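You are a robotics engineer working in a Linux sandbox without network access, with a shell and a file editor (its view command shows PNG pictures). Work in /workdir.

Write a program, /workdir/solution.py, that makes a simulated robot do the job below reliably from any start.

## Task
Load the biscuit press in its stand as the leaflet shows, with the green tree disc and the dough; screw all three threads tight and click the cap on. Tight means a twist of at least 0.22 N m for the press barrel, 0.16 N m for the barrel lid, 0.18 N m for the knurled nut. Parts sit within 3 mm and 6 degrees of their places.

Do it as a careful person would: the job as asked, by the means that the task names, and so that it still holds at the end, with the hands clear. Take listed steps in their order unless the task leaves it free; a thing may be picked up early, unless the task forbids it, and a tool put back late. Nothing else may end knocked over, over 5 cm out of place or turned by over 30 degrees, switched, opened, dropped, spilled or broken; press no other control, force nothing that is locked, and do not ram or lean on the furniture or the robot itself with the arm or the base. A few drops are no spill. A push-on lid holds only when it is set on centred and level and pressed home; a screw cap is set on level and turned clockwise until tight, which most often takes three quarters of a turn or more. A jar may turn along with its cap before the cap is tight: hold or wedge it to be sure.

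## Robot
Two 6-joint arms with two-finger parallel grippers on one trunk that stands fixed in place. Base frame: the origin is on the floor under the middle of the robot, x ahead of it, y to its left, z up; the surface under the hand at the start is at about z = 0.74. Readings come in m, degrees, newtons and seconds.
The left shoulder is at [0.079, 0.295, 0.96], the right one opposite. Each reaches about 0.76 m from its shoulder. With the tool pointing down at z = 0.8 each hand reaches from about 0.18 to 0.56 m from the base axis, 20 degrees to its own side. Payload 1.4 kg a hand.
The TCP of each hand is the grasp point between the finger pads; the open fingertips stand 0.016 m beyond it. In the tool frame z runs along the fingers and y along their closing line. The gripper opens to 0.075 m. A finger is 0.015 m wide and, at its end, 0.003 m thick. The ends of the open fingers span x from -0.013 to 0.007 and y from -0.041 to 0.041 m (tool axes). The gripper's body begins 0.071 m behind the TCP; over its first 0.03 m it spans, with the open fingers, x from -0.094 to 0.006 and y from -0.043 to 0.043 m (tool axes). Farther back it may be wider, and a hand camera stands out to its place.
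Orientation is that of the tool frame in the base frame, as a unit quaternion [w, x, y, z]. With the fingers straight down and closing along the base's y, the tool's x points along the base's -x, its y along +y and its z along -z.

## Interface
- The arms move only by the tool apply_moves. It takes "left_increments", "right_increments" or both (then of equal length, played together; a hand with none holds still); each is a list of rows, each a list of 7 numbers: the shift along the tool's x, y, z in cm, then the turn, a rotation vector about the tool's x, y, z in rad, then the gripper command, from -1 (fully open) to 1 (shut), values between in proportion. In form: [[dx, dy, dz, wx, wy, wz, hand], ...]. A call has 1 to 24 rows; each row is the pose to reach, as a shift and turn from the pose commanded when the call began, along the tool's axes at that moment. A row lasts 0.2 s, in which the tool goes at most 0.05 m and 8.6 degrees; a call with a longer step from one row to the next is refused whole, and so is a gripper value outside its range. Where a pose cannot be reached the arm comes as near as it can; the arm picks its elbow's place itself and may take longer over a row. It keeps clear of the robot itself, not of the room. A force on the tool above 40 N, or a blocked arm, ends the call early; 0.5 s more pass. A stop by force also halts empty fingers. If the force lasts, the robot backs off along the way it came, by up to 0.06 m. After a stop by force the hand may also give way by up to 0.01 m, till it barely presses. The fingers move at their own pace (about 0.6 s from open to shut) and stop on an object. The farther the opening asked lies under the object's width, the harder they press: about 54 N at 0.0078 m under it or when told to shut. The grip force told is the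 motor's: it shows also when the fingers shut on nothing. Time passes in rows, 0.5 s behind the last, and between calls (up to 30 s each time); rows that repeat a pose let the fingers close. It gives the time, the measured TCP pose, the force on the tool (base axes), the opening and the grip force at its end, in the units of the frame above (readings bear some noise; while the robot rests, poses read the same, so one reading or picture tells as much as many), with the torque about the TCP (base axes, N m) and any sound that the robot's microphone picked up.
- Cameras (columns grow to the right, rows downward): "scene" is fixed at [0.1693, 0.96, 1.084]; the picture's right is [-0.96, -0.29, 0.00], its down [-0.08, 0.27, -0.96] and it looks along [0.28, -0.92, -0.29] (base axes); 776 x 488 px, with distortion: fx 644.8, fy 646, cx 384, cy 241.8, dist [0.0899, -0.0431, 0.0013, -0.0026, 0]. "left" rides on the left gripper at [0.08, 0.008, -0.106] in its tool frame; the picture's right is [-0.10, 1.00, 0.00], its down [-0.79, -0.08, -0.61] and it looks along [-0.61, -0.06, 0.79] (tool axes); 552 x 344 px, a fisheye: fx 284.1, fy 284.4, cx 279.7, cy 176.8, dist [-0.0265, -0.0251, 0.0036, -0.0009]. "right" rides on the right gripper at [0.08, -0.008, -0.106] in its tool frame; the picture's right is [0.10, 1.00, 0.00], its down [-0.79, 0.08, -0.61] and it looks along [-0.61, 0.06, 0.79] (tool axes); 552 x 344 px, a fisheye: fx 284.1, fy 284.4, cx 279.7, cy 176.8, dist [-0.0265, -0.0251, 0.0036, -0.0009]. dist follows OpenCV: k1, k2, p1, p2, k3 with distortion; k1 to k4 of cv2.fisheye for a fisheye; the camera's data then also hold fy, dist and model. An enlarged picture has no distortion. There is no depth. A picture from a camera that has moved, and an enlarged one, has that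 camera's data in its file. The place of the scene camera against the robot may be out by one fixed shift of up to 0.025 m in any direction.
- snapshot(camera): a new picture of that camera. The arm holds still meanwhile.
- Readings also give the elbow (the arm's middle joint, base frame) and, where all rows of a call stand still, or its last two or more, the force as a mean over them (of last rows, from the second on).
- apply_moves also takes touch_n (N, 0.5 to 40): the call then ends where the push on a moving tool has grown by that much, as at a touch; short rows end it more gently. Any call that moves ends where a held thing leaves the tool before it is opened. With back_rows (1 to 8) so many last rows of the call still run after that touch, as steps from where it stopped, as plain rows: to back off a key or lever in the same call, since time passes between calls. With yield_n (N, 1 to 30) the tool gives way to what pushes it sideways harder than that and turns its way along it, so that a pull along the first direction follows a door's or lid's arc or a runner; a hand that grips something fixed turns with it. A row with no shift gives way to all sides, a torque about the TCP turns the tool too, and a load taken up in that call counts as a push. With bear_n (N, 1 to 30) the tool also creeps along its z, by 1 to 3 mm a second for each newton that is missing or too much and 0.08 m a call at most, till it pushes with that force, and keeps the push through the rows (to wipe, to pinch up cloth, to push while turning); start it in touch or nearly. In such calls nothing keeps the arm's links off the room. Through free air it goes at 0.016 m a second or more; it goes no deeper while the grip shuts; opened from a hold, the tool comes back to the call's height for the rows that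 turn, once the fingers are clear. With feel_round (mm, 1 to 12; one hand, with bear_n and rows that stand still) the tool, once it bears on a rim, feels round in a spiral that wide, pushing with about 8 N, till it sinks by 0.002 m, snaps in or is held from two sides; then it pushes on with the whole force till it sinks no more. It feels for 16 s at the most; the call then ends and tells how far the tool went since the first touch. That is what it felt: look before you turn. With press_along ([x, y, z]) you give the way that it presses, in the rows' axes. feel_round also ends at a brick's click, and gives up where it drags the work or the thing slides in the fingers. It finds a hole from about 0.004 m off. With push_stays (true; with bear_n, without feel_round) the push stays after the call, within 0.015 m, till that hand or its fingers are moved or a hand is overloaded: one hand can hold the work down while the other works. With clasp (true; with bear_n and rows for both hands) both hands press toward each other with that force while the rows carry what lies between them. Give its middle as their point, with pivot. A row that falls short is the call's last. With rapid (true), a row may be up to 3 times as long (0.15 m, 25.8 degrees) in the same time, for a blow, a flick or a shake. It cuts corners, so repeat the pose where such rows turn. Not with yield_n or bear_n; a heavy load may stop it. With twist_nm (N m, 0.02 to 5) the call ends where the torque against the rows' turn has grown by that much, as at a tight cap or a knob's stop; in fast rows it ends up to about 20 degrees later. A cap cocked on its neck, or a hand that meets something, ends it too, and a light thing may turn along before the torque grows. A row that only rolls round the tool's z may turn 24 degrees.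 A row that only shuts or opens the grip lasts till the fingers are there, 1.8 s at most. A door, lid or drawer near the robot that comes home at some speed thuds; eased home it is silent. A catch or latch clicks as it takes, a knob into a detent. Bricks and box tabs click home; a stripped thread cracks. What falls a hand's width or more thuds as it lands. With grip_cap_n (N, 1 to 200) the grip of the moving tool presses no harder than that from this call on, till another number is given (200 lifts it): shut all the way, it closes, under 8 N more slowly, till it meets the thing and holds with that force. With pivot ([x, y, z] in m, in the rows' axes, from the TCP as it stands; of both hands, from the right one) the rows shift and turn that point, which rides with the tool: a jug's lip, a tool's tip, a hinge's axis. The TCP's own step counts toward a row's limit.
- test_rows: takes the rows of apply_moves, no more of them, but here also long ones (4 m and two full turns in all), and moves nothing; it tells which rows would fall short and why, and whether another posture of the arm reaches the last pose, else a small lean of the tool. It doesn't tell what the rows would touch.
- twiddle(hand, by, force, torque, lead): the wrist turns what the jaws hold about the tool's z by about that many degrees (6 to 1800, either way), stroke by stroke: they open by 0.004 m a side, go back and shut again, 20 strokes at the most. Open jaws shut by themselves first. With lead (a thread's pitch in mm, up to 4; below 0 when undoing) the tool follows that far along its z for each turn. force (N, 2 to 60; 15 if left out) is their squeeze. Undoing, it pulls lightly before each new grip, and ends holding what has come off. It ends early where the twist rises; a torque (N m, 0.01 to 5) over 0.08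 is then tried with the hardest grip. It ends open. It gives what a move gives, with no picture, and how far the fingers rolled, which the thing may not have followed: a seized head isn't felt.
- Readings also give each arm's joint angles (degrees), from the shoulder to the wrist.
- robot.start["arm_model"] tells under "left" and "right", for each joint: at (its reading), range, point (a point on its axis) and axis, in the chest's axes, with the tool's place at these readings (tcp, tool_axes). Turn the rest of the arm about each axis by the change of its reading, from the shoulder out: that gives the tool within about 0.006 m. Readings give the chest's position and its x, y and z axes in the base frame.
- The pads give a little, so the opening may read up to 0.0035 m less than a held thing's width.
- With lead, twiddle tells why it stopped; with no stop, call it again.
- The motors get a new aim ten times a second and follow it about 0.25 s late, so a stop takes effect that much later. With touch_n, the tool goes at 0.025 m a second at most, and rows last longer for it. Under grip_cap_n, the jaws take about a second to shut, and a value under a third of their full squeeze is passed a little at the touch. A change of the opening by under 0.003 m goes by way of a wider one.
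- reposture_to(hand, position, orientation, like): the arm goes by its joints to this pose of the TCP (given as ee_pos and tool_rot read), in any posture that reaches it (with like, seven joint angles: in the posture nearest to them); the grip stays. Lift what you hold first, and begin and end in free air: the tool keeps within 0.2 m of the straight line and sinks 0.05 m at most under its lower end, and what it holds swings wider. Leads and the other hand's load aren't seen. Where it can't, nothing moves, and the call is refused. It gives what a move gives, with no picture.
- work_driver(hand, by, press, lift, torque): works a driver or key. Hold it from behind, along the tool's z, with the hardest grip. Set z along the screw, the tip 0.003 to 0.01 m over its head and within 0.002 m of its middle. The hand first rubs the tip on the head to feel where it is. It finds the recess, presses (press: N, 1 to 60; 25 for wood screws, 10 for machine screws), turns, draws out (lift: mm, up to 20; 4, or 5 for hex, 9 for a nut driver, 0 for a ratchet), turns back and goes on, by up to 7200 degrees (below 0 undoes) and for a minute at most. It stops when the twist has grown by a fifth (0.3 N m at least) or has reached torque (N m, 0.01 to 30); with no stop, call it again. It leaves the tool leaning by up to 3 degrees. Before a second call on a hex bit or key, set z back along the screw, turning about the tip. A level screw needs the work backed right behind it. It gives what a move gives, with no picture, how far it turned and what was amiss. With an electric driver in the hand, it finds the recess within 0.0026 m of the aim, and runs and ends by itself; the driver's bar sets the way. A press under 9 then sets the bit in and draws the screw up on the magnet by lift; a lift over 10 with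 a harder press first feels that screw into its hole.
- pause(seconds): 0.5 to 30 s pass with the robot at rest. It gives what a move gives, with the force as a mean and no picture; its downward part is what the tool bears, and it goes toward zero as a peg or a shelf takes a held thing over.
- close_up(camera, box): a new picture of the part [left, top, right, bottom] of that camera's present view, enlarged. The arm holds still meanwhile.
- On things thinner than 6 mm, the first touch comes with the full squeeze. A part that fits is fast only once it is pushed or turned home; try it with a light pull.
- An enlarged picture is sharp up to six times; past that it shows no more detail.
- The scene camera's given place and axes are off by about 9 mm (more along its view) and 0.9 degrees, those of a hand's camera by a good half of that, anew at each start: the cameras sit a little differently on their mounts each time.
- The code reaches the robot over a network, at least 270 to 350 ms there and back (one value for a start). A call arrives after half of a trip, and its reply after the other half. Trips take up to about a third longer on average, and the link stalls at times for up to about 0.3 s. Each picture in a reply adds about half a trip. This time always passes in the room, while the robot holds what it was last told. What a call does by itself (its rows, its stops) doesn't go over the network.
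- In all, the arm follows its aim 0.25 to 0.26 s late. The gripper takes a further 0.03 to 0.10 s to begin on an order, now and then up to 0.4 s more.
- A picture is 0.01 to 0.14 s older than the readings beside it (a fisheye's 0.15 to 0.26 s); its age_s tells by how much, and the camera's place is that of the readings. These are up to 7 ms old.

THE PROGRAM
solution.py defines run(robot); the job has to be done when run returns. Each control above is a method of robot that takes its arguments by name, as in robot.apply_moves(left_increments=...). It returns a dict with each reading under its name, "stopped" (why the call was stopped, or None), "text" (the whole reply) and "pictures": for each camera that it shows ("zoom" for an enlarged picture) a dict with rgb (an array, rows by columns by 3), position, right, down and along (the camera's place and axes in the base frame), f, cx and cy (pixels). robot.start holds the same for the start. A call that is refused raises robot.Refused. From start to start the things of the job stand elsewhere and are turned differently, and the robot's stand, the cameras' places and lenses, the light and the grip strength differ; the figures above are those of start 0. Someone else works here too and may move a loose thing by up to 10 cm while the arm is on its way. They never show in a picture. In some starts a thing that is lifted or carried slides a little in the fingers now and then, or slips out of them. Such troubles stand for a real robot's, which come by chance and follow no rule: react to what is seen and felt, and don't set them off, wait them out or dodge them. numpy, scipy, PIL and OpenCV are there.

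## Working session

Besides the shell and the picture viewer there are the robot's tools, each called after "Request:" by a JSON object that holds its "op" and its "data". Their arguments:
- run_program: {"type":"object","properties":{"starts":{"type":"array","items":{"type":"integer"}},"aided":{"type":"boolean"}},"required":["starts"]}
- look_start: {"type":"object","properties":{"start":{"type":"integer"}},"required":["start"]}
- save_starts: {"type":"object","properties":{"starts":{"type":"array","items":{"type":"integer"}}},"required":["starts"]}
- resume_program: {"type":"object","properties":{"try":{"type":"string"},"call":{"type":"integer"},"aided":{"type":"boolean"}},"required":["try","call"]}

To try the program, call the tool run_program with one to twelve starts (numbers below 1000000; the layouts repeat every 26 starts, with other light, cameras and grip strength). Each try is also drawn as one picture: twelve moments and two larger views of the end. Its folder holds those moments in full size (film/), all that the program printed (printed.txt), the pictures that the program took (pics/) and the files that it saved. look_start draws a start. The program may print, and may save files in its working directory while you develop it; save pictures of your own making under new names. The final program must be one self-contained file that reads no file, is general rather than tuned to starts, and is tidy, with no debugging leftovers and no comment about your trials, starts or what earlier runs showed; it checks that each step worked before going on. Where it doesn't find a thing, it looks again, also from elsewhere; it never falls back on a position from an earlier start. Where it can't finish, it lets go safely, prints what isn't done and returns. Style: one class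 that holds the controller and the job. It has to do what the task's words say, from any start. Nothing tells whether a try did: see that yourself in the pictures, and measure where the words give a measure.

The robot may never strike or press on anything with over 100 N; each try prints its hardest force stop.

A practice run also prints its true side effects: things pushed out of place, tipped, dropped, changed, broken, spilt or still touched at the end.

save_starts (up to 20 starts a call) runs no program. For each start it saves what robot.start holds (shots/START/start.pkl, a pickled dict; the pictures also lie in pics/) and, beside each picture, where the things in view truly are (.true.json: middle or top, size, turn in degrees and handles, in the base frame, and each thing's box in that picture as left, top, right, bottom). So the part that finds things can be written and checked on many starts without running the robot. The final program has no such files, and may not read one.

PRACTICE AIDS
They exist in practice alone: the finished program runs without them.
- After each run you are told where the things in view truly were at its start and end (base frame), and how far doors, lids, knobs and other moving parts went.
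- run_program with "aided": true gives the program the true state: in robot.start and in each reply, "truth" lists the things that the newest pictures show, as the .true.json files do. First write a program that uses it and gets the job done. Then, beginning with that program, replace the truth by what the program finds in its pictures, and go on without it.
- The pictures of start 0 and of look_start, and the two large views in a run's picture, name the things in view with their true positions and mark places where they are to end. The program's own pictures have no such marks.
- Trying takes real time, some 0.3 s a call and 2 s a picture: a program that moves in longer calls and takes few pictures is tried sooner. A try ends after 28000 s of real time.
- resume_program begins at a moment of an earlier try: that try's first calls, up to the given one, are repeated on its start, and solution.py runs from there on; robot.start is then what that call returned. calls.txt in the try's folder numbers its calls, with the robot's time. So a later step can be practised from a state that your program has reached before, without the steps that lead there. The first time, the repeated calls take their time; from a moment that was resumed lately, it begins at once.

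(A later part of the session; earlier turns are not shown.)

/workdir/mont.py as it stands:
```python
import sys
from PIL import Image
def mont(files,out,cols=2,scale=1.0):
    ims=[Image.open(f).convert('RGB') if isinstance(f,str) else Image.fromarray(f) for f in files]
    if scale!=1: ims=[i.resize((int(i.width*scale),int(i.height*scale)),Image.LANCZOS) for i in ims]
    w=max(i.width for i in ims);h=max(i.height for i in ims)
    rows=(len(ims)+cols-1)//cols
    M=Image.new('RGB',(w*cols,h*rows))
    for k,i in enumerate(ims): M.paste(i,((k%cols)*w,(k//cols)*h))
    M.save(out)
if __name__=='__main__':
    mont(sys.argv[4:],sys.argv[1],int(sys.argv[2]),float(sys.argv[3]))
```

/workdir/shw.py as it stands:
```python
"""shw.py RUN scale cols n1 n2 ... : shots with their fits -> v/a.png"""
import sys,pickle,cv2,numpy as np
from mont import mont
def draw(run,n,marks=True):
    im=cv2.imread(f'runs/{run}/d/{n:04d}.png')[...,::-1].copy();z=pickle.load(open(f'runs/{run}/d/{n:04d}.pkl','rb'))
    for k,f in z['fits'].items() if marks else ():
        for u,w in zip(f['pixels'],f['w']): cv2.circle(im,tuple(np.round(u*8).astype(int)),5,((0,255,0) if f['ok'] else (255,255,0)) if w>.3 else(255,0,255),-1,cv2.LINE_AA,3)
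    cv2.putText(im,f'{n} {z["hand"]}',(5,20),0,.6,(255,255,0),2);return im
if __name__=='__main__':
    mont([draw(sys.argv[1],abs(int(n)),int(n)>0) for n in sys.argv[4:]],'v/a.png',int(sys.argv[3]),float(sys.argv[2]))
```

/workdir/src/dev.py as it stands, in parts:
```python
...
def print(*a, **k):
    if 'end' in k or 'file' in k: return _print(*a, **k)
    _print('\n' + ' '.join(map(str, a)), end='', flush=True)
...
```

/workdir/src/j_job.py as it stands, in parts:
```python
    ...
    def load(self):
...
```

```bash
cd /workdir && cat src/f_seeing.py src/dev.py exp.py e7.py e8.py
```

```text
    # --------------------------------------------------------------------------------- seeing

    def picture(self, hand, box=None):
        """A picture from a hand's camera, or a close-up of a box in it, once the arm is at rest."""
        for _ in range(2):
            if box is None:
                picture = self.robot.snapshot(camera=hand)["pictures"][hand]
            else:
                picture = self.robot.close_up(camera=hand, box=[int(edge) for edge in box])["pictures"]["zoom"]
            sway = as_step(inv(self.read_tool(hand) @ self.arms[hand].mount) @ self.read_camera(picture))
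            if norm(sway[:3]) < 3 * MM and norm(sway[3:]) < 0.55 * DEG:
                break
            self.take_in(self.robot.pause(seconds=0.5))
        return picture

    def close_up(self, hand, box):
        picture = self.picture(hand, box)
        return Record(hand=hand, focal=picture["f"], centre=np.array([picture["cx"], picture["cy"]]) - 0.5,
                      image=cv2.GaussianBlur(picture["rgb"].astype(np.float32), (0, 0), 0.7), maps={},
                      fingers={side: fingers_mesh(self.opening(side)) for side in HANDS})

    def snap(self, hand, point, radius):
        """A close-up of a ball round a point."""
        lens = self.arms[hand].lens
        local = apply(inv(self.pose((hand, "camera"))), point)
        half = np.clip(lens["f"] * radius / norm(local), 46, 165)
        middle = np.clip(fisheye(local, lens), half, np.array(lens["rgb"].shape[1::-1]) - 1 - half)
        return self.close_up(hand, [*middle - half, *middle + half])

    def blockers(self, shot, name, pose):
        """The shadows of all that may hide a thing at this pose in the camera's frame."""
        eye = inv(self.pose((shot.hand, "camera")))
        meshes = []
        for hand in HANDS:
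            tool = eye @ self.pose(hand)
            meshes += [(PALM, tool)] + [(shot.fingers[hand], tool)] * (hand != name)
        if name not in HANDS:
            target = apply(pose, [0, 0, HEIGHT[name] / 2])
            for other in self.things:
                if other != name and other in MESHES:
                    place = eye @ self.pose(other)
                    middle = apply(place, [0, 0, HEIGHT[other] / 2])
                    if norm(middle - target * norm(middle) / norm(target)) < RADIUS[name] + RADIUS[other]:
                        meshes.append((MESHES[other], place))
        return np.concatenate([shadow_cones(*mesh) for mesh in meshes], 1)

    def match(self, shot, name):
        """Fits a thing, or a hand's fingers, where the filter expects it in a shot."""
        pose, slopes = self.relative((shot.hand, "camera"), name)
        ray = inv(pose)[:3, 3]
        spread = slopes @ self.spread @ slopes.T + np.diag(doubts(0.15, 0.2, 0.2, 0.2) ** 2)
        spread[:3, :3] += np.outer(ray, ray) * (0.002 if name in ("stand", *HANDS) else 0.008) ** 2
        mesh = shot.fingers[name] if name in HANDS else MESHES[name]
        fit = fit_edges(mesh, pose, spread, shot, self.blockers(shot, name, pose))
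        fit.slopes, fit.spread = slopes, spread
        return fit

    def observe(self, shot, name, least=0.33):
        """Learns from a thing in a shot, and tells whether it was seen where it was expected."""
        fit = self.match(shot, name)
        if fit.score < least or fit.surprise > 40:
            return False
        if name == "stand" and norm(fit.step[:3]) > 0.012:
            # After a long step the filter's slopes are stale, so the shot is fitted once more.
            self.learn(fit.slopes, fit.spread, fit.step, 0)
            return self.observe(shot, name, least)
        self.learn(fit.slopes, fit.spread, fit.step, fit.information)
        return True

    def look(self, hand, names, point=None, radius=None):
        """Takes a close-up, by default of the last thing named, and gives the names of those seen."""
        if point is None:
            point, radius = self.middle(names[-1]), RADIUS[names[-1]] + 0.025
        shot = self.snap(hand, point, radius)
        return [name for name in names if self.observe(shot, name)]

    def viewpoints(self, hand, point, distances, elevations, ignore=(), rolls=(0,)):
        """Postures from which a hand's camera has a point in plain view between the open fingers."""
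        swing, distance, elevation, roll, nod = grid(np.arange(-70, 71, 14) * DEG, distances,
                                                     np.array(elevations) * DEG, np.array(rolls) * DEG,
                                                     np.array([6, 18]) * DEG)
        azimuth = heading(point - shoulder(hand)) + swing
        mount = self.value[hand, "camera"]
        squint = np.arctan2(-mount[X, Z], mount[Z, Z]) - nod
        eye = shift(*point) @ turn(Z, azimuth) @ turn(Y, np.pi / 2 + elevation) @ rise(-distance)
        joints = self.joints_for(hand, eye @ turn(Z, roll) @ turn(Y, squint) @ shift(*-mount[:3, 3]))
        k = np.flatnonzero((joint_room(joints) > 4 * DEG) & (joints[:, 2] > 42 * DEG))
        k = k[self.gaps(hand, joints[k]).min(-1) > 0.03]
        sight = point + (eye[k, None, :3, 3] - point) * np.linspace(0.25, 0.9, 12)[:, None]
        free = clearance(sight, 0, self.obstacles(hand, ignore))[:, 1:].min(-1)
        return Record(joints=joints[k], azimuth=azimuth[k], swing=swing[k], elevation=elevation[k],
                      distance=distance[k], roll=roll[k], nod=nod[k], blocked=np.clip(1 - free / 0.025, 0, 3))

    def view(self, hand, point, distance, elevation, swing=0, roll=0, ignore=()):
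        """Brings a camera as near as it can to looking at a point in the given way (in degrees)."""
        views = self.viewpoints(hand, point, distance + np.array([0, 0.05, 0.12, 0.2]), range(15, 76, 12), ignore,
                                sorted({0, roll}))
        cost = (np.abs(views.swing - swing * DEG) + np.abs(views.elevation - elevation * DEG) + views.blocked
                + np.abs(views.roll - roll * DEG) + 4 * views.distance - views.nod / 2)
        return any(self.travel(hand, views.joints[k]) for k in np.argsort(cost)[:3])



# ======================= development only =======================
import sys, time, pickle, traceback, os, glob
np.set_printoptions(suppress=True, linewidth=220, precision=2)
TRUE = {'filling stand': 'stand', 'disc ring': 'ring', 'tree disc': 'disc', 'chilled dough roll': 'dough', 'press plunger': 'plunger',
        'finger bar': 'bar', 'press barrel': 'barrel', 'barrel lid': 'lid', 'knurled nut': 'nut', 'push cap': 'cap', 'heart disc': 'heart',
        'star disc': 'star', 'dough coaster': 'coaster', 'biscuit press leaflet': 'leaflet'}
U = np.r_[[1e3] * 3, [1 / DEG] * 3]
def true_pose(t):
    n = TRUE[t['name']]
    return shift(*t['centre']) @ turn(Z, t['yaw'] * DEG) @ turn(Y, t['tilt'] * DEG) @ rise(-HEIGHT[n] / 2)

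class Spy:
    def __init__(s, robot):
        s.r = robot; s.start = robot.start; s.Refused = robot.Refused; s.n = 0; s.truth = {}; s.rows = []; s.real = 0; s.take(robot.start); s.pics = 0
    def take(s, r):
        for t in r.get('truth') or []:
            if t['name'] in TRUE: s.truth[TRUE[t['name']]] = t
    def __getattr__(s, name):
        def call(**kw):
            t0 = time.time(); r = getattr(s.r, name)(**kw); s.real += time.time() - t0; s.n += 1; s.last = r; s.take(r); s.pics += name == 'close_up'
            extra = [l for l in r['text'].split('\n') if not l.startswith(('left_', 'right_', 'time:', 'chest ', 'stops so far', 'head pan', 'left joints allow', 'right joints allow'))]
            if name not in ('close_up', 'snapshot') and (extra or r['stopped']): print('   #%d' % s.n, name, '|'.join(extra), '' if not r['stopped'] or r['stopped'] in r['text'] else r['stopped'])
            return r
        return call

class Dev(PressLoader):
    verbose = False
    def __init__(self, robot):
        os.makedirs('d', exist_ok=True)
        if robot.start.get('time', 1) == 0: super().__init__(Spy(robot))
        else: self.robot = Spy(robot); self.restore('/workdir/runs/%s/state_%s.pkl' % RESUME)
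    def send(self, hand, aims, **o):
        q0 = self.arms[hand].joints; ok = super().send(hand, aims, **o); a = self.arms[hand]
        self.robot.rows.append(dict(n=self.robot.n, hand=hand, q0=q0, aims=solve_joints(hand, aims), q=a.joints, o=o, by=sys._getframe(2).f_code.co_name, reply={k: v for k, v in self.reply.items() if k not in ('text', 'pictures', 'truth')}))
        if self.verbose:
            print('   #%d' % self.robot.n, hand, len(aims), o, 'p', self.pose(hand)[:3, 3] * 1e3, 'lag', (aims[-1] - self.read_tool(hand))[:3, 3] * 1e3, 'F', self.reply[hand + '_force'], 'M', self.reply[hand + '_ft_torque'], 'w', self.opening(hand), self.reply[hand + '_grip_force'])
        return ok
    def picture(self, hand, box=None):
        n = self.robot.n; T = frames(hand, self.arms[hand].joints)[6]; self.pic = p = super().picture(hand, box); e = as_step(inv(T) @ frames(hand, self.arms[hand].joints)[6]) * U
        if self.robot.n > n + 1: print('   #%d retook %d sway' % (n, self.robot.n - n - 1), e.round(1))
        return p
    def close_up(self, hand, box):
        shot = super().close_up(hand, box); shot.n = self.robot.n; shot.rgb = self.pic['rgb']; shot.tool = frames(hand, self.arms[hand].joints)[6]; return shot
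    def match(self, shot, name, *a, **k):
        fit = super().match(shot, name, *a, **k); self.fit = fit; return fit
    def observe(self, shot, name, *a, **k):
        ok = super().observe(shot, name, *a, **k); f = self.fit; t = self.robot.truth.get(name)
        if not hasattr(shot, 'fits'): print('\n   #%d%s' % (shot.n, shot.hand[0]), end='')
        if f.score: print(' %s%s %.2f' % ('' if ok else 'MISS-', name, f.score) + ('/%.0f/%.1f' % (f.surprise, norm(f.step[:3]) * 1e3) if f.score else ''), end='')
        if not hasattr(shot, 'fits'): shot.fits = {}
        shot.fits[name] = dict(pose=f.pose, ok=ok, score=f.score, pixels=f.line.pixels, w=getattr(f, 'weights', np.zeros(len(f.line.pixels))))
        self.keep(shot)
        return ok
    def keep(self, shot):
        if not os.path.exists('d/%04d.png' % shot.n): cv2.imwrite('d/%04d.png' % shot.n, shot.rgb[..., ::-1])
        pickle.dump(dict(hand=shot.hand, tool=shot.tool, focal=shot.focal, centre=shot.centre, fits=getattr(shot, 'fits', {}), camera=self.pose((shot.hand, 'camera')),
                         poses={n: self.pose(n) for n in self.things + list(HANDS)}, parent={n: self.parent[n] for n in self.things}, opening={h: self.opening(h) for h in HANDS}, truth=dict(self.robot.truth)), open('d/%04d.pkl' % shot.n, 'wb'))
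    def overview(self, hand):
        v = super().overview(hand); n = self.robot.n; cv2.imwrite('d/w%04d.png' % n, self.robot.last['pictures'][hand]['rgb'][..., ::-1])
        pickle.dump(dict(hand=hand, tag='survey', lens={k: x for k, x in v.lens.items() if k != 'rgb'}, camera=v.camera, poses={k: self.pose(k) for k in HANDS}, joints={k: self.arms[k].joints for k in HANDS}, truth=dict(self.robot.truth)), open('d/w%04d.pkl' % n, 'wb'))
        print('   #%d wide %s' % (n, hand), *self.missing()); return v
    def pick(self, name, p):
        print('PICK', name, p.hand, 'cost %.1f pitch %.0f' % (p.cost, 180 - lean(p.put) / DEG), 'at', self.pose(name)[:3, 3] * 1e3, 'tilt %.0f' % (lean(self.pose(name)) / DEG), '' if p.target is None else 'VIA %s' % p.target[:2, 3])
        super().pick(name, p); print('   width', self.opening(p.hand), self.reply[p.hand + '_grip_force']); self.plan_used = p
    def drag(self, name, p):
        print('DRAG', name, p.hand, 'cost %.1f pitch %.0f elbow %.0f' % (getattr(p, 'cost', 0), 180 - lean(self.pose(name) @ p.touch) / DEG, getattr(p, 'elbow', 0) / DEG), 'at', self.pose(name)[:3, 3] * 1e3, 'way', p.way[:2, 3] * 1e3); super().drag(name, p)
    def insert(self, name):
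        self.save(name + '_held'); super().insert(name)
    def lower(self, name, gate):
        e = lambda: (self.pose(name) - self.above(gate, gate.end, name))[:3, 3] * 1e3; a = e(); ok = super().lower(name, gate)
        t = self.robot.truth; tr = (np.array(t[name]['centre']) - t['stand']['centre'])[:2] * 1e3 if name in t else ''
        print('LOWER', name, gate.guide, ok, a.round(1), 'true', tr, e().round(1), 'lean %.1f' % (lean(self.pose(name)) / DEG), 'grip', (as_step(inv(PAD) @ self.value[name] @ self.plan_used.put @ PAD) * U).round(1), self.reply[self.parent[name] + '_force']); return ok
    def drive(self, hand, path, *a, **k):
        y = heading(self.pose(hand)[:, Y]); z = self.pose(hand)[2, 3]; ok = super().drive(hand, path, *a, **k)
        if sys._getframe(1).f_code.co_name == 'settle': print(' s%.1f' % (norm((frames(hand, path[-1])[6] - self.read_tool(hand))[:3, 3]) * 1e3), end='')
        if 'push' in k: print('   #%d turn %.0f dz %.1f twist %.2f w %.1f top %.1f' % (self.robot.n, wrap(y - heading(self.pose(hand)[:, Y])) / DEG, (self.pose(hand)[2, 3] - z) * 1e3, self.twist(hand), self.opening(hand) * 1e3, self.height(self.mounted()[-1]) * 1e3), 'pad', ((self.pose(hand) @ PAD - self.pose('stand'))[:3, 3] * 1e3).round(1), self.reply[hand + '_force'])
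        return ok
    def sits(self, name, h):
        ok = super().sits(name, h); show(self, name); ok or print('DOES NOT SIT'); return ok
    def step(self, name):
        self.save(name); super().step(name)
    def save(self, tag):
        print('== checkpoint', tag, 'call', self.robot.n, 'time', self.reply['time'], 'real %.0f' % (time.time() - T0))
        pickle.dump((self.robot.n, {k: v for k, v in vars(self).items() if k not in ('robot', 'fit', 'pic')}), open('state_%s.pkl' % tag, 'wb'))
    def restore(self, path):
        self.robot.n, d = pickle.load(open(path, 'rb')); vars(self).update(d)
        fs = [f for f in sorted(glob.glob(os.path.dirname(path) + '/d/*.pkl')) if int(f[-8:-4]) <= self.robot.n]
        if fs: self.robot.truth = pickle.load(open(fs[-1], 'rb'))['truth']
    def from_truth(self):
        for n, t in self.robot.truth.items():
            if n not in self.things: self.assume(n, true_pose(t), doubts(5, 0.3, 0.1, 3 if n in ('stand', 'ring', 'bar') else .01))

_print = print
def print(*a, **k):
    if 'end' in k or 'file' in k: return _print(*a, **k)
    _print('\n' + ' '.join(map(str, a)), end='', flush=True)
def show(d, name):
    T = inv(d.pose('stand')) @ d.pose(name); t = d.robot.truth
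    print('>>', name, 'foot', (T[:3, 3] * 1e3).round(1), 'lean %.1f yaw %.1f' % (lean(T) / DEG, heading(T[:, X]) / DEG), 'stand', (d.pose('stand')[:2, 3] * 1e3).round(1), '%.1f' % (heading(d.pose('stand')[:, X]) / DEG),
          *(['TRUE', (np.array(t[name]['centre']) - [*t['stand']['centre'][:2], .74 + HEIGHT[name] / 2]) * 1e3, t[name]['yaw'], t[name]['tilt'], t['stand']['centre'][:2], t['stand']['yaw']] if name in t else []))
T0 = time.time()
def run(robot):
    global T0
    T0 = time.time(); out = sys.stdout; sys.stdout = open('log.txt', 'w', buffering=1); d = Dev(robot)
    try: experiment(d)
    except Exception: traceback.print_exc(file=sys.stdout); print(traceback.format_exc()[-500:], file=out)
    pickle.dump(d.robot.rows, open('rows.pkl', 'wb'))
    print('calls', d.robot.n, 'pics', d.robot.pics, 'real %.0f' % (time.time() - T0), 'in calls %.0f' % d.robot.real, getattr(d, 'verdict', ''), file=out); sys.stdout = out


def experiment(d):
    d.load()

def experiment(d):
    n = int(os.getcwd().split('start')[-1]); rng = np.random.default_rng(n); spec = PARTS['bar']; yaw = spec.yaw; insert, square, skew = d.insert, d.square, d.skew; count = []
    def wrong(): spec.yaw = yaw + rng.choice([-1, 1]) * rng.uniform(8, 30) * DEG; print('XX off by', round((spec.yaw - yaw) / DEG))
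    def inserted(_, name):
        if name == 'bar' and n % 3 == 0: wrong()
        try: insert(name)
        finally: spec.yaw = yaw
    def squared(_, name):
        if 'nut' in d.mounted() and not count and n % 3: wrong(); count.append(1)
        square(name); spec.yaw = yaw
    def skewed(_, name):
        a = skew(name); print('XX skew %.1f' % (a / DEG), [d.robot.truth[k]['yaw'] for k in ('stand', 'barrel', 'lid', 'bar', 'nut') if k in d.robot.truth]); return a
    Dev.insert, Dev.square, Dev.skew = inserted, squared, skewed; d.load()

def told(d, name):
    d.robot.snapshot(camera='left'); d.robot.snapshot(camera='right'); t = d.robot.truth
    return '%s true %s tilt %s' % (name, ((np.array(t[name]['centre']) - [0, 0, .74]) * 1e3).round(), t[name]['tilt'])
def drop(d, name, rng):
    gate = PARTS[name].gates[0]; d.save(name); d.missed = []
    try:
        d.fetch(name); hand = d.parent[name]
        goal = d.joints_for(hand, d.above(gate, gate.mouth + 0.025, name) @ inv(d.value[name])); f = rng.uniform(0, 0.8)
        d.travel(hand, d.arms[hand].joints * (1 - f) + goal * f); z = d.height(name)
        d.forget(name); d.set_jaws(hand, 0.075); d.robot.pause(seconds=2); print('XX DROP h %.0f' % (z * 1e3), told(d, name)); d.retire()
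    except RuntimeError as e: print('XX first', e, told(d, name)); d.retire()
    d.save(name + '_down')
    for k in range(3):
        try: d.fetch(name); print('XX GOT', told(d, name)); d.retire(); break
        except (RuntimeError, ValueError) as e: print('XX', e, told(d, name)); d.retire()
        if time.time() - T0 > 1700: break
    if name in d.missing(): d.assume(name, true_pose(d.robot.truth[name]), doubts(3, 3, 3))
def experiment(d):
    n = int(os.getcwd().split('start')[-1]); rng = np.random.default_rng(n); d.survey()
    names = ['cap'] * (n % 26 == 4) + rng.permutation(['barrel', 'plunger', 'lid', 'dough'] + ['cap'] * (n % 26 != 4)).tolist()
    for name in names * 2:
        if time.time() - T0 < 1300: drop(d, name, rng)
```

```bash
cd /workdir && grep -n -A14 "^DRAG" runs/053_start30/log.txt | head -60; cat c73.py; cat off.py; cat src/d_colours.py
```

```text
36:DRAG cap right cost 3.2 pitch 60 elbow 45 at [ 753.59 -139.66  739.99] way [-70.   0.]
37-   #66r cap 0.91/1/1.8 s4.3 s2.5
38-   #71 turn -0 dz -1.0 twist -0.55 w 0.1 top 0.0 pad [ 260.4 -214.3   29. ] [-2.2, -0.1, 3.4]
39-   #72 turn 0 dz -23.5 twist 0.63 w 0.1 top 0.0 pad [ 178.7 -218.6    4.9] [2.8, 0.2, -0.2]
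40-   #78 wide right cap
41-   #79r cap 0.90/0/0.1
42-   #81r cap 0.86/1/1.9
43-   #82 wide right
44-PICK cap right cost 12.4 pitch 0 at [ 757.13 -142.13  750.27] tilt 60 VIA [ 0.44 -0.22]
45-   #84r cap 0.76/2/1.8
46-   #87r cap 0.76/2/0.7 s3.0 s3.7 s2.9 s2.9
47-   width 0.0368 7.1
48-   #95 apply_moves stopped in row 14 (right hand): the held thing left the tool; the commanded pose is now the measured one 
49-XX first the cap slipped out of the fingers cap true [631.  -3.  19.] tilt 90
50-== checkpoint cap_down call 101 time 229.1 real 400
from off import *
def old(self, name, guide, hands):
    out = []
    for hand in hands:
        shot = self.snap(hand)
        for n in dict.fromkeys(['stand', guide]): self.observe(shot, n)
        self.observe(shot, name)
class D(PressLoader):
    def snap(s, hand, *a): return s.shots[hand]
    def observe(s, shot, name):
        if name == s.name: s.log.append('%s%.2f' % ('H' if shot.hand == s.parent[name] else 'W', s.match(shot, name).score))
        return super().observe(shot, name)
for r in sorted(glob.glob('runs/%s*' % sys.argv[1])):
    rows = pickle.load(open(r + '/rows.pkl', 'rb'))
    for name in PARTS:
        if name == 'dough': continue
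        try: n0 = pickle.load(open(r + '/state_%s_held.pkl' % name, 'rb'))[0]
        except Exception: continue
        fs = [f for f in sorted(glob.glob(r + '/d/0*.pkl')) if int(f[-8:-4]) > n0][:2]; res = []
        for fn in (old, D.inspect):
            d = state(r[5:], name + '_held', D); d.shots = {z.hand: z for z in map(zoom, fs)}; d.name = name; d.log = []
            if len(d.shots) < 2: break
            for x in rows:
                if n0 < x['n'] < int(fs[0][-8:-4]): d.take_in(dict(x['reply'], text=''))
            for h, z in d.shots.items(): d.arms[h].joints = solve_joints(h, z.tool)
            d.loosen(name, SLIDE); h = d.parent[name]; fn(d, name, PARTS[name].gates[0].guide, [h, OTHER[h]]); res.append((d.relative('stand', name)[0], d.log))
        else:
            e = as_step(inv(res[0][0]) @ res[1][0]) * U
            if norm(e[:3]) > 0.6 or norm(e[3:5]) > 1.5: print(r[-3:], name, *res[0][1], '->', *res[1][1], e.round(1), flush=True)
"""offline helpers: loads the program's code and saved shots"""
import glob,pickle,sys,time
exec(compile(''.join(open(f).read() for f in sorted(glob.glob('/workdir/src/[a-z]_*.py')))+open('/workdir/src/dev.py').read().split('class Spy')[0],'prog','exec'))
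SURVEYS=sorted(glob.glob('/workdir/runs/02[345]_start*'),key=lambda r:int(r[-2:]))
def blank(cls=None):
    s=pickle.load(open('/workdir/shots/0/start.pkl','rb'))
    return (cls or PressLoader)(Record(start=s,pause=lambda **k:s,snapshot=lambda **k:s))
def wides(run):
    for f in sorted(glob.glob(run+'/d/w*.pkl')):
        z=pickle.load(open(f,'rb'));z['rgb']=cv2.imread(f[:-3]+'png')[...,::-1].copy();z['file']=f;yield z
def truth(run): return pickle.load(open(run+'/truth.pkl','rb'))
def zoom(f):
    z=pickle.load(open(f,'rb'));rgb=cv2.imread(f[:-3]+'png')[...,::-1].copy()
    return Record(rgb=rgb,maps={},image=cv2.GaussianBlur(rgb.astype(np.float32),(0,0),.7),fingers={h:fingers_mesh(z['opening'][h]) for h in HANDS},file=f,**z)
def loader(run,cls=None):
    d=blank(cls)
    for z in wides(run):
        h=z['hand'];d.arms[h].lens=dict(z['lens'],rgb=z['rgb']);d.arms[h].mount=d.value[h,'camera']=inv(frames(h,z['joints'][h])[6])@d.read_camera(z['lens'])
    for h in HANDS: d.arms[h].joints=PARKED
    return d
np.set_printoptions(suppress=True, linewidth=220, precision=2)
def state(run,tag,cls=None):
    d=blank(cls);vars(d).update(pickle.load(open('/workdir/runs/%s/state_%s.pkl'%(run,tag),'rb'))[1]);return d
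def why(d,n,h,final=False,top=4):
    names=['table']+[m for m in d.things if m!=n for s in SOLIDS[m]]+['plate','trunk','shl','shr','own','spare']
    g=d.grips(n,final)[0].reshape(-1,4,4);q=d.joints_for(h,d.pose(n)@g);G=d.gaps(h,q,PARTS[n].opening,d.solids([n]));room=joint_room(q)/DEG
    for i in np.argsort(-np.minimum(room,G.min(1)*1e3*4))[:top]:
        print(n,h,'pitch %.0f'%(180-lean(g[i])/DEG),((g[i]@PAD)[:3,3]*1e3).round(),(q[i]/DEG).round(),'room %.0f'%room[i],[(names[j],round(float(G[i,j])*1e3,1)) for j in np.argsort(G[i])[:2]])

# ----------------------------------------------------------------------- spotting things by colour

def paint(hue, saturation, value, height=0, radius=0, tilts=(0,), leans=()):
    """What a thing looks like: ranges of colour (degrees, per cent) in a patch round a point of its
    axis (mm), the tilts (degrees) at which it may rest and those at which it may end after a fall."""
    return Record(hue=hue, saturation=saturation, value=value, spot=np.array([0, 0, height]) * MM, radius=radius * MM,
                  tilts=np.radians(tilts), fallen=np.radians(tilts + leans))


BLUISH = paint((180, 240), (7, 50), (25, 95))
TABLE_RGB = np.array([102, 115, 128], np.float32)
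TABLE_PAINT = paint((195, 225), (13, 28), (42, 58))
PAINTS = {
    "stand": paint((15, 50), (7, 24), (52, 85), 20, 75),
    "heart": paint((-20, 15), (25, 55), (45, 130), 4, 22),
    "star": paint((34, 60), (50, 100), (55, 130), 4, 22),
    "disc": paint((105, 160), (25, 75), (25, 90), 4, 22),
    "lid": paint((-12, 10), (48, 100), (25, 110), 14, 28, leans=(132.5, 90)),
    "coaster": paint((0, 70), (0, 16), (64, 130), 5, 44),
    "dough": paint((32, 50), (28, 56), (40, 130), 33, 25, tilts=(0, 90), leans=(65,)),
    "nut": paint((32, 56), (48, 100), (20, 110), 7, 17),
    "cap": paint((0, 360), (0, 22), (8, 33), 17, 19, leans=(180, 90, 64)),
    "bar": paint((0, 360), (0, 22), (8, 33), 6, 28),
    "plunger": paint((0, 70), (0, 16), (58, 130), 6, 19, leans=(96.6, 80, 107)),
    "barrel": paint((-35, 14), (11, 70), (22, 62), 75, 24, leans=(90, 35, 70, 108)),
    "ring": paint((0, 360), (0, 12), (40, 130), 14, 31, leans=(180, 90)),
}
CELL = 4 * MM
CELLS = np.stack(np.meshgrid(np.arange(0.05, 0.95, CELL), np.arange(-0.75, 0.75, CELL), TABLE), -1)[:, :, 0]


def as_hsv(rgb):
    return cv2.cvtColor(rgb / np.float32(255), cv2.COLOR_RGB2HSV) * np.float32([1, 100, 100])


def painted(hsv, colour):
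    hue, saturation, value = np.moveaxis(hsv, -1, 0)
    return ((((hue - colour.hue[0]) % 360 <= colour.hue[1] - colour.hue[0]) | (saturation < 4))
            & (saturation == np.clip(saturation, *colour.saturation)) & (value == np.clip(value, *colour.value)))


def balanced(rgb, free):
    """A picture with light and colour cast taken out, so that the table looks the same all over."""
    rgb = rgb.astype(np.float32)
    even = cv2.morphologyEx(rgb.sum(2), cv2.MORPH_GRADIENT, np.ones((7, 7))) < 0.1 * rgb.sum(2)
    table = np.dstack([rgb, np.ones_like(free)]) * (painted(as_hsv(rgb), BLUISH) & even & free)[..., None]
    local = cv2.GaussianBlur(table, (0, 0), 25) + 0.03 * table.mean((0, 1)) + 1e-6 * np.float32([*TABLE_RGB, 1])
    return rgb * TABLE_RGB * local[..., 3:] / local[..., :3]


def hulls(view, patches):
    """A mask of a wide view that covers the hull of each set of points, with a margin."""
    mask = np.zeros(view.lens["rgb"].shape[:2], np.uint8)
    for pixels in fisheye(apply(inv(view.camera), patches), view.lens):
        cv2.fillConvexPoly(mask, cv2.convexHull(pixels.round().astype(np.int32)), 1)
    return cv2.dilate(mask, np.ones((7, 7))) > 0


def explain(view, name, pose):
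    """Takes a known thing out of a wide view. Those on which others may rest count as ground."""
    mask = hulls(view, [apply(pose, MESHES[name].edges[:, 0])])
    if name in ("stand", "coaster"):
        view.ground |= mask & painted(view.hsv, PAINTS[name])
    else:
        view.free &= ~mask


def from_above(view, masks, height=0):
    """Masks of a wide view, laid out on the cells of a plane this high above the table."""
    pixels = fisheye(apply(inv(view.camera) @ rise(height), CELLS), view.lens).astype(np.float32)
    return [cv2.remap((mask & view.free).astype(np.float32), pixels, None, cv2.INTER_LINEAR) for mask in masks]


def share(cells, zone):
    return cv2.filter2D(cells, -1, zone / zone.sum())


def colour_spots(view, name, cells=True):
    """Points over these cells, best first, where a wide view has a patch of a thing's colour and size."""
    colour = PAINTS[name]
    mine, ground, free = from_above(view, [painted(view.hsv, colour) & ~view.ground, view.ground, True], colour.spot[Z])
    reach = int((colour.radius + 0.045) / CELL)
    away = np.hypot(*np.mgrid[-reach:reach + 1, -reach:reach + 1]) * CELL - colour.radius
    around = (away > 0.012) & (away < 0.045)
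    score = share(mine, away < 0) - 1.5 * share(mine, around) / (share(free, around) + 0.01)
    score *= np.clip(3 * share(ground, around) / (share(free, around) + 0.1) - 0.3, 0, 1)
    score = cv2.GaussianBlur(score, (0, 0), 1)
    peaks = (score == cv2.dilate(score, np.ones((reach, reach)))) & cells
    peaks &= score > (0.06 if name == "barrel" else 0.2)
    return (CELLS + colour.spot)[peaks][np.argsort(-score[peaks])]


def tipped(tilt):
    """A pose that lays a thing over, a hexagon toward one of its flats."""
    return turn(Y, tilt) @ turn(Z, 30 * DEG)


def grounded(name, pose):
    """A pose moved so that the thing's middle is above the origin and its lowest point level with it."""
    x, y, _ = apply(pose, [0, 0, HEIGHT[name] / 2])
    return shift(-x, -y, -apply(pose, MESHES[name].edges)[..., Z].min()) @ pose


def resting_poses(name, tilt, floors):
    """The ways in which a thing may rest at this tilt on floors of these heights."""
    period = {"stand": 180, "bar": 180, "ring": 60}.get(name, 360 if np.sin(tilt) > 0.01 else 1)
    yaw, floor = grid(np.arange(0, period, 10) * DEG, list(floors))
    return rise(TABLE + floor) @ turn(Z, yaw) @ grounded(name, tipped(tilt))


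def onto_ray(name, pose, eye, spot):
    """Slides a thing over its floor until its coloured patch is on the ray from an eye to a spot."""
    mark = apply(pose, PAINTS[name].spot)
    return shift(*eye + (spot - eye) * (mark - eye)[Z] / (spot - eye)[Z] - mark) @ pose


def cells_near(point, reach):
    return norm((CELLS - point)[..., :2], axis=-1) < reach


def inner_cells(cells, margin):
    return cv2.distanceTransform(cells.astype(np.uint8), cv2.DIST_L2, 5) * CELL > margin


def table_cells(bare, places):
    """The cells of the table: the hull of the widest bare stretch, which may run past these places of things."""
    cells = np.any([bare, *(cells_near(place, 0.07) for place in places)], 0).astype(np.uint8)
    labels = cv2.connectedComponents(cv2.morphologyEx(cells, cv2.MORPH_OPEN, np.ones((13, 13))))[1] * bare
    widest = cv2.findNonZero((labels == np.bincount(labels[labels > 0]).argmax()).astype(np.uint8))
    return cv2.fillConvexPoly(np.zeros_like(cells), cv2.convexHull(widest), 1) > 0


def wall_pose(table, hand):
    """Where a wall may stand at the table's end on one side."""
    points = CELLS[table]
    way = np.append(max(np.diff(cv2.boxPoints(cv2.minAreaRect(np.float32(points[:, :2]))), axis=0), key=norm), 0)
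    way *= np.copysign(1 / norm(way), -SIDE[hand] * way[Y])
    return turn(Z, heading(way)) @ shift(max((points @ way).max(), shoulder(hand) @ way + 0.24) + 0.1, 0, TABLE)


def leaflet_pose(bare):
    """Where the leaflet's easel stands: a notch of its width in the far side of the bare table."""
    bare, best = bare.astype(np.float32), (-np.inf, None)
    down, across = np.mgrid[-72:73, -72:73] * CELL
    for yaw in np.arange(-150, -29, 4) * DEG:
        x, y = np.abs(across * np.cos(yaw) + down * np.sin(yaw)), down * np.cos(yaw) - across * np.sin(yaw)
        score = (share(bare, (x < 0.21) & (y < 0) & (y > -0.03)) - 3 * share(bare, (x < 0.21) & (y > 0) & (y < 0.19))
                 + share(bare, (x > 0.21) & (x < 0.25) & (y > 0) & (y < 0.08)))
        if score.max() > best[0]:
            best = score.max(), shift(*CELLS.reshape(-1, 3)[score.argmax()]) @ turn(Z, yaw) @ shift(0, 0.193, 0)
    return best[1]
```

```bash
cd /workdir && export OMP_NUM_THREADS=1 OPENBLAS_NUM_THREADS=1; for r in runs/053_start*; do echo $r; grep -A9 "^DRAG cap" $r/log.txt | grep -E "DRAG|PICK|wide|cap 0" | head -7; done; python3 shw.py 053_start30 1 4 66 -79 79 81; python3 -c "
import pickle
for n in (66,79,81,84):
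    z=pickle.load(open('runs/053_start30/d/%04d.pkl'%n,'rb')); print(n,z['truth'].get('cap'))"
```

```text
runs/053_start160
DRAG cap right cost 3.2 pitch 60 elbow 45 at [ 752.39 -140.07  739.96] way [-70.   0.]
   #65r cap 0.87/1/1.6 s4.0
   #76 wide right cap
   #77r cap 0.90/0/0.1
   #79r cap 0.70/1/2.8
   #80 wide right
PICK cap right cost 12.0 pitch 0 at [ 755.24 -139.65  748.98] tilt 58 VIA [ 0.43 -0.23]
runs/053_start238
DRAG cap right cost 3.2 pitch 60 elbow 45 at [ 754.19 -138.53  739.98] way [-70.   0.]
   #67r cap 0.87/1/1.3 s2.3
   #78 wide right cap
   #79r cap 0.84/0/1.7
   #81r cap 0.86/0/0.5
   #82 wide right
PICK cap right cost 0.9 pitch 52 at [ 693.04 -141.32  740.01] tilt 0 
runs/053_start26
runs/053_start264
DRAG cap right cost 3.2 pitch 60 elbow 44 at [ 752.7  -139.63  739.99] way [-70.   0.]
   #65r cap 0.83/1/1.7 s7.0 s7.2 s1.9
   #78 wide right cap
   #79r cap 0.91/0/0.1
   #81r cap 0.67/2/4.0
   #82 wide right
PICK cap right cost 12.1 pitch 0 at [ 750.31 -136.4   748.18] tilt 58 VIA [ 0.43 -0.2 ]
runs/053_start30
DRAG cap right cost 3.2 pitch 60 elbow 45 at [ 753.59 -139.66  739.99] way [-70.   0.]
   #66r cap 0.91/1/1.8 s4.3 s2.5
   #78 wide right cap
   #79r cap 0.90/0/0.1
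   #81r cap 0.86/1/1.9
   #82 wide right
PICK cap right cost 12.4 pitch 0 at [ 757.13 -142.13  750.27] tilt 60 VIA [ 0.44 -0.22]
runs/053_start34
runs/053_start38
runs/053_start4
DRAG cap right cost 3.2 pitch 60 elbow 45 at [ 753.48 -138.84  739.98] way [-70.   0.]
   #66r cap 0.86/0/1.1 s4.0 s1.6
   #78 wide right cap
   #79r cap 0.85/0/0.8
   #81r cap 0.87/0/0.6
   #82 wide right
PICK cap right cost 0.9 pitch 52 at [ 695.63 -142.03  740.01] tilt 0 
runs/053_start56
DRAG cap right cost 3.2 pitch 60 elbow 44 at [ 753.9  -138.21  739.98] way [-70.   0.]
   #67r cap 0.86/0/0.8 s3.3
   #78 wide right cap
   #80r cap 0.65/0/2.7
   #82r cap 0.34/12/7.8
   #83 wide right
   #84r cap 0.35/0/0.8
runs/053_start67
runs/053_start73
runs/053_start75
66 {'name': 'push cap', 'centre': [0.755, -0.137, 0.753], 'size': [0.038, 0.038, 0.026], 'yaw': -9.0, 'tilt': 0, 'foot_top_z': [0.74, 0.766]}
79 {'name': 'push cap', 'centre': [0.748, -0.142, 0.756], 'size': [0.038, 0.038, 0.026], 'yaw': -32.0, 'tilt': 60, 'foot_top_z': [0.728, 0.784]}
81 {'name': 'push cap', 'centre': [0.748, -0.142, 0.756], 'size': [0.038, 0.038, 0.026], 'yaw': -32.0, 'tilt': 60, 'foot_top_z': [0.728, 0.784]}
84 {'name': 'push cap', 'centre': [0.748, -0.142, 0.756], 'size': [0.038, 0.038, 0.026], 'yaw': -32.0, 'tilt': 60, 'foot_top_z': [0.728, 0.784]}
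```

View /workdir/v/a.png

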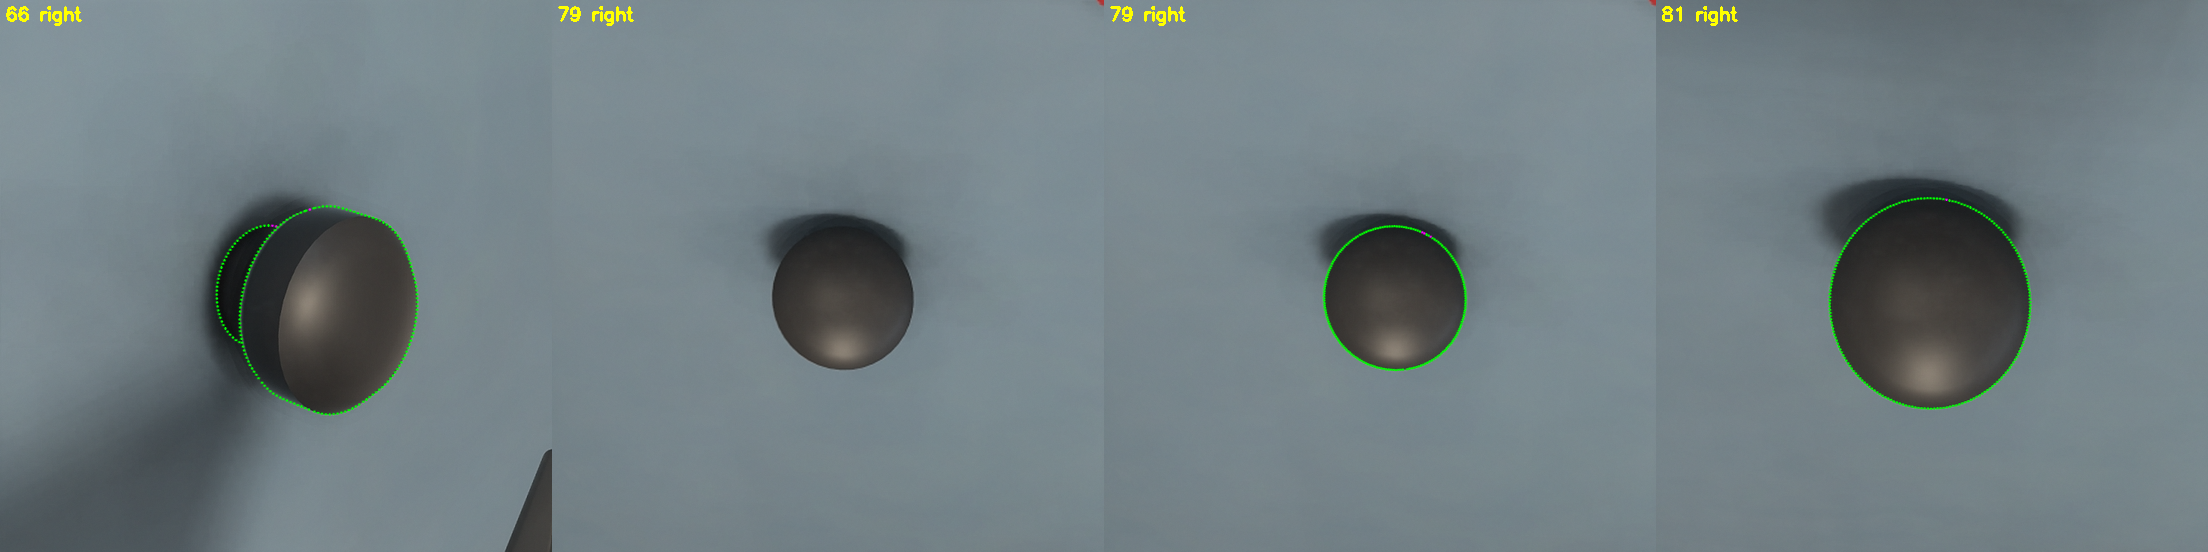

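```bash
cd /workdir && grep -n '"cap"' src/b_shapes.py; grep -n -B1 -A8 "^FINGER\b\|^FINGER =" src/b_shapes.py; grep -n "STRETCHED" src/*.py | head; sed -n '/^def grip_pose/,/^def backed_off/p;/^def touch_poses/,/^$/p' src/a_geometry.py src/b_shapes.py; for r in runs/0[345]*_start*; do s=${r##*start}; if [ $((s%26)) = 4 ] && [ -f $r/log.txt ]; then echo $r; grep -A4 "^PICK cap" $r/log.txt | grep -E "PICK|width|slip|left the| s[0-9]" | cut -c1-150| head -6; fi; done
```

```text
110:    "cap": lathe([(0, 0), (11.9, 0), (11.9, 11.9), (17.8, 11.9), (18.9, 14.2), (18.9, 22), (15, 26), (0, 26)]),
118:    "nut": [post(16.2, 0, 12)], "cap": [post(12, 0, 12), post(19, 12, 26)], "coaster": [post(44, 0, 6)],
src/a_geometry.py:111:STRETCHED = 38 * DEG  # with its elbow straighter than this the arm sways and holds its height poorly
src/h_moving.py:53:        pace = min(pace, np.interp(elbow, [STRETCHED, 65 * DEG], [3 * MM, pace]))
src/i_handling.py:233:            if plan.elbow < STRETCHED:
src/i_handling.py:235:            if plan.elbow < STRETCHED and name in DRAG_POINTS and lean(self.pose(name)) < 40 * DEG:
src/j_job.py:119:        free &= joints[:, 2] > min(STRETCHED, joints[free, 2].max() - 14 * DEG)
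def grip_pose(azimuth, pitch, height):
    """The tool in a part's frame: pads on the part's axis, fingers pitched from upright, tips this high."""
    height = height + 5.6 * MM * np.abs(np.sin(pitch)) + 6.5 * MM * np.cos(pitch)
    return rise(height) @ turn(Z, azimuth) @ turn(Y, np.pi - pitch) @ inv(PAD)


def touch_poses(pitches, rolls):
def touch_poses(pitches, rolls):
    """Poses of the tool, at these pitches and rolls in degrees, that have its shut fingertips at the origin."""
    """Poses of the tool, at these pitches and rolls in degrees, that have its shut fingertips at the origin."""
    azimuth, pitch, roll = np.radians(grid(range(0, 360, 10), pitches, rolls))
    azimuth, pitch, roll = np.radians(grid(range(0, 360, 10), pitches, rolls))
    return turn(Z, azimuth) @ turn(Y, np.pi - pitch) @ turn(Z, roll) @ rise(-FINGER[-1, 0] * MM)
    return turn(Z, azimuth) @ turn(Y, np.pi - pitch) @ turn(Z, roll) @ rise(-FINGER[-1, 0] * MM)



def backed_off(tool, share=1):
runs/031_start4
runs/032_start4
runs/033_start4
runs/034_start4
runs/035_start30
PICK cap right cost 10.8 pitch 57 at [ 755.87 -138.9   739.98] tilt 0 VIA [ 0.47 -0.2 ]
   #638r cap 0.61/1/1.6 s6.2 s5.3 s2.7 s3.2
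   width 0.0356 53.6
PICK cap right cost 0.6 pitch 45 at [ 481.36 -200.8   740.06] tilt 0 
   #660r cap 0.82/1/0.8 s2.4 s2.1
   width 0.0363 54.1
runs/038_start30
runs/050_start238
runs/051_start238
PICK cap right cost 23.0 pitch 57 at [ 754.89 -139.33  739.97] tilt 0 VIA [ 0.5  -0.15]
PICK cap right cost 0.9 pitch 52 at [678.69 -81.75 740.  ] tilt 0 
   #691r cap 0.75/0/0.9 s3.4 s1.0
   width 0.036 54.8
runs/052_start264
PICK cap right cost 21.3 pitch 57 at [ 754.14 -138.39  739.97] tilt 0 VIA [ 0.38 -0.03]
   #822r cap 0.65/1/1.4 s10.0 s4.2 s7.3 s1.7
runs/053_start160
PICK cap right cost 12.0 pitch 0 at [ 755.24 -139.65  748.98] tilt 58 VIA [ 0.43 -0.23]
   #85r cap 0.62/1/0.4 s3.9 s3.3 s2.8 s2.4
   width 0.0374 5.7
PICK cap left cost 0.6 pitch 45 at [ 435.8  -227.06  740.02] tilt 0 
   #109l cap 0.82/1/1.4 s1.2 s1.6
   width 0.037 51.9
runs/053_start238
PICK cap right cost 0.9 pitch 52 at [ 693.04 -141.32  740.01] tilt 0 
   #87r cap 0.81/0/0.6 s3.2 s2.0 s3.2 s2.7
   width 0.0365 53.6
PICK cap right cost 4.9 pitch 45 at [539.26 -79.7  740.04] tilt 0 
   #111r cap 0.86/0/0.2 s3.1 s4.5 s1.3
   width 0.0362 53.6
runs/053_start264
PICK cap right cost 12.1 pitch 0 at [ 750.31 -136.4   748.18] tilt 58 VIA [ 0.43 -0.2 ]
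   #87r cap 0.42/0/0.8 s2.7 s3.4 s2.3
   width 0.0373 6.0
PICK cap left cost 0.6 pitch 45 at [ 423.93 -201.82  740.01] tilt 0 
   #110l cap 0.77/2/1.9 s1.5 s2.8 s3.9 s1.5
   width 0.0363 53.7
runs/053_start30
PICK cap right cost 12.4 pitch 0 at [ 757.13 -142.13  750.27] tilt 60 VIA [ 0.44 -0.22]
   #87r cap 0.76/2/0.7 s3.0 s3.7 s2.9 s2.9
   width 0.0368 7.1
   #95 apply_moves stopped in row 14 (right hand): the held thing left the tool; the commanded pose is now the measured one 
PICK cap left cost 12.3 pitch 120 at [618.19 -12.45 758.91] tilt 90 VIA [0.28 0.42]
   #117l cap 0.79/0/0.4 s1.0
runs/053_start4
PICK cap right cost 0.9 pitch 52 at [ 695.63 -142.03  740.01] tilt 0 
   #87r cap 0.74/0/0.7 s2.2 s3.0 s1.5
   width 0.0364 54.1
PICK cap right cost 6.4 pitch 45 at [531.86 -81.22 740.01] tilt 0 
   #110r cap 0.82/1/0.8 s3.1 s2.5 s1.5
   width 0.0367 53.8
runs/053_start56
PICK cap right cost 8.0 pitch 15 at [476.43 -66.02 744.39] tilt 67 VIA [ 0.34 -0.12]
PICK cap right cost 0.9 pitch 52 at [ 693.34 -139.46  740.01] tilt 0 
   #105r cap 0.75/1/1.5 s2.4
   width 0.0365 53.6
```

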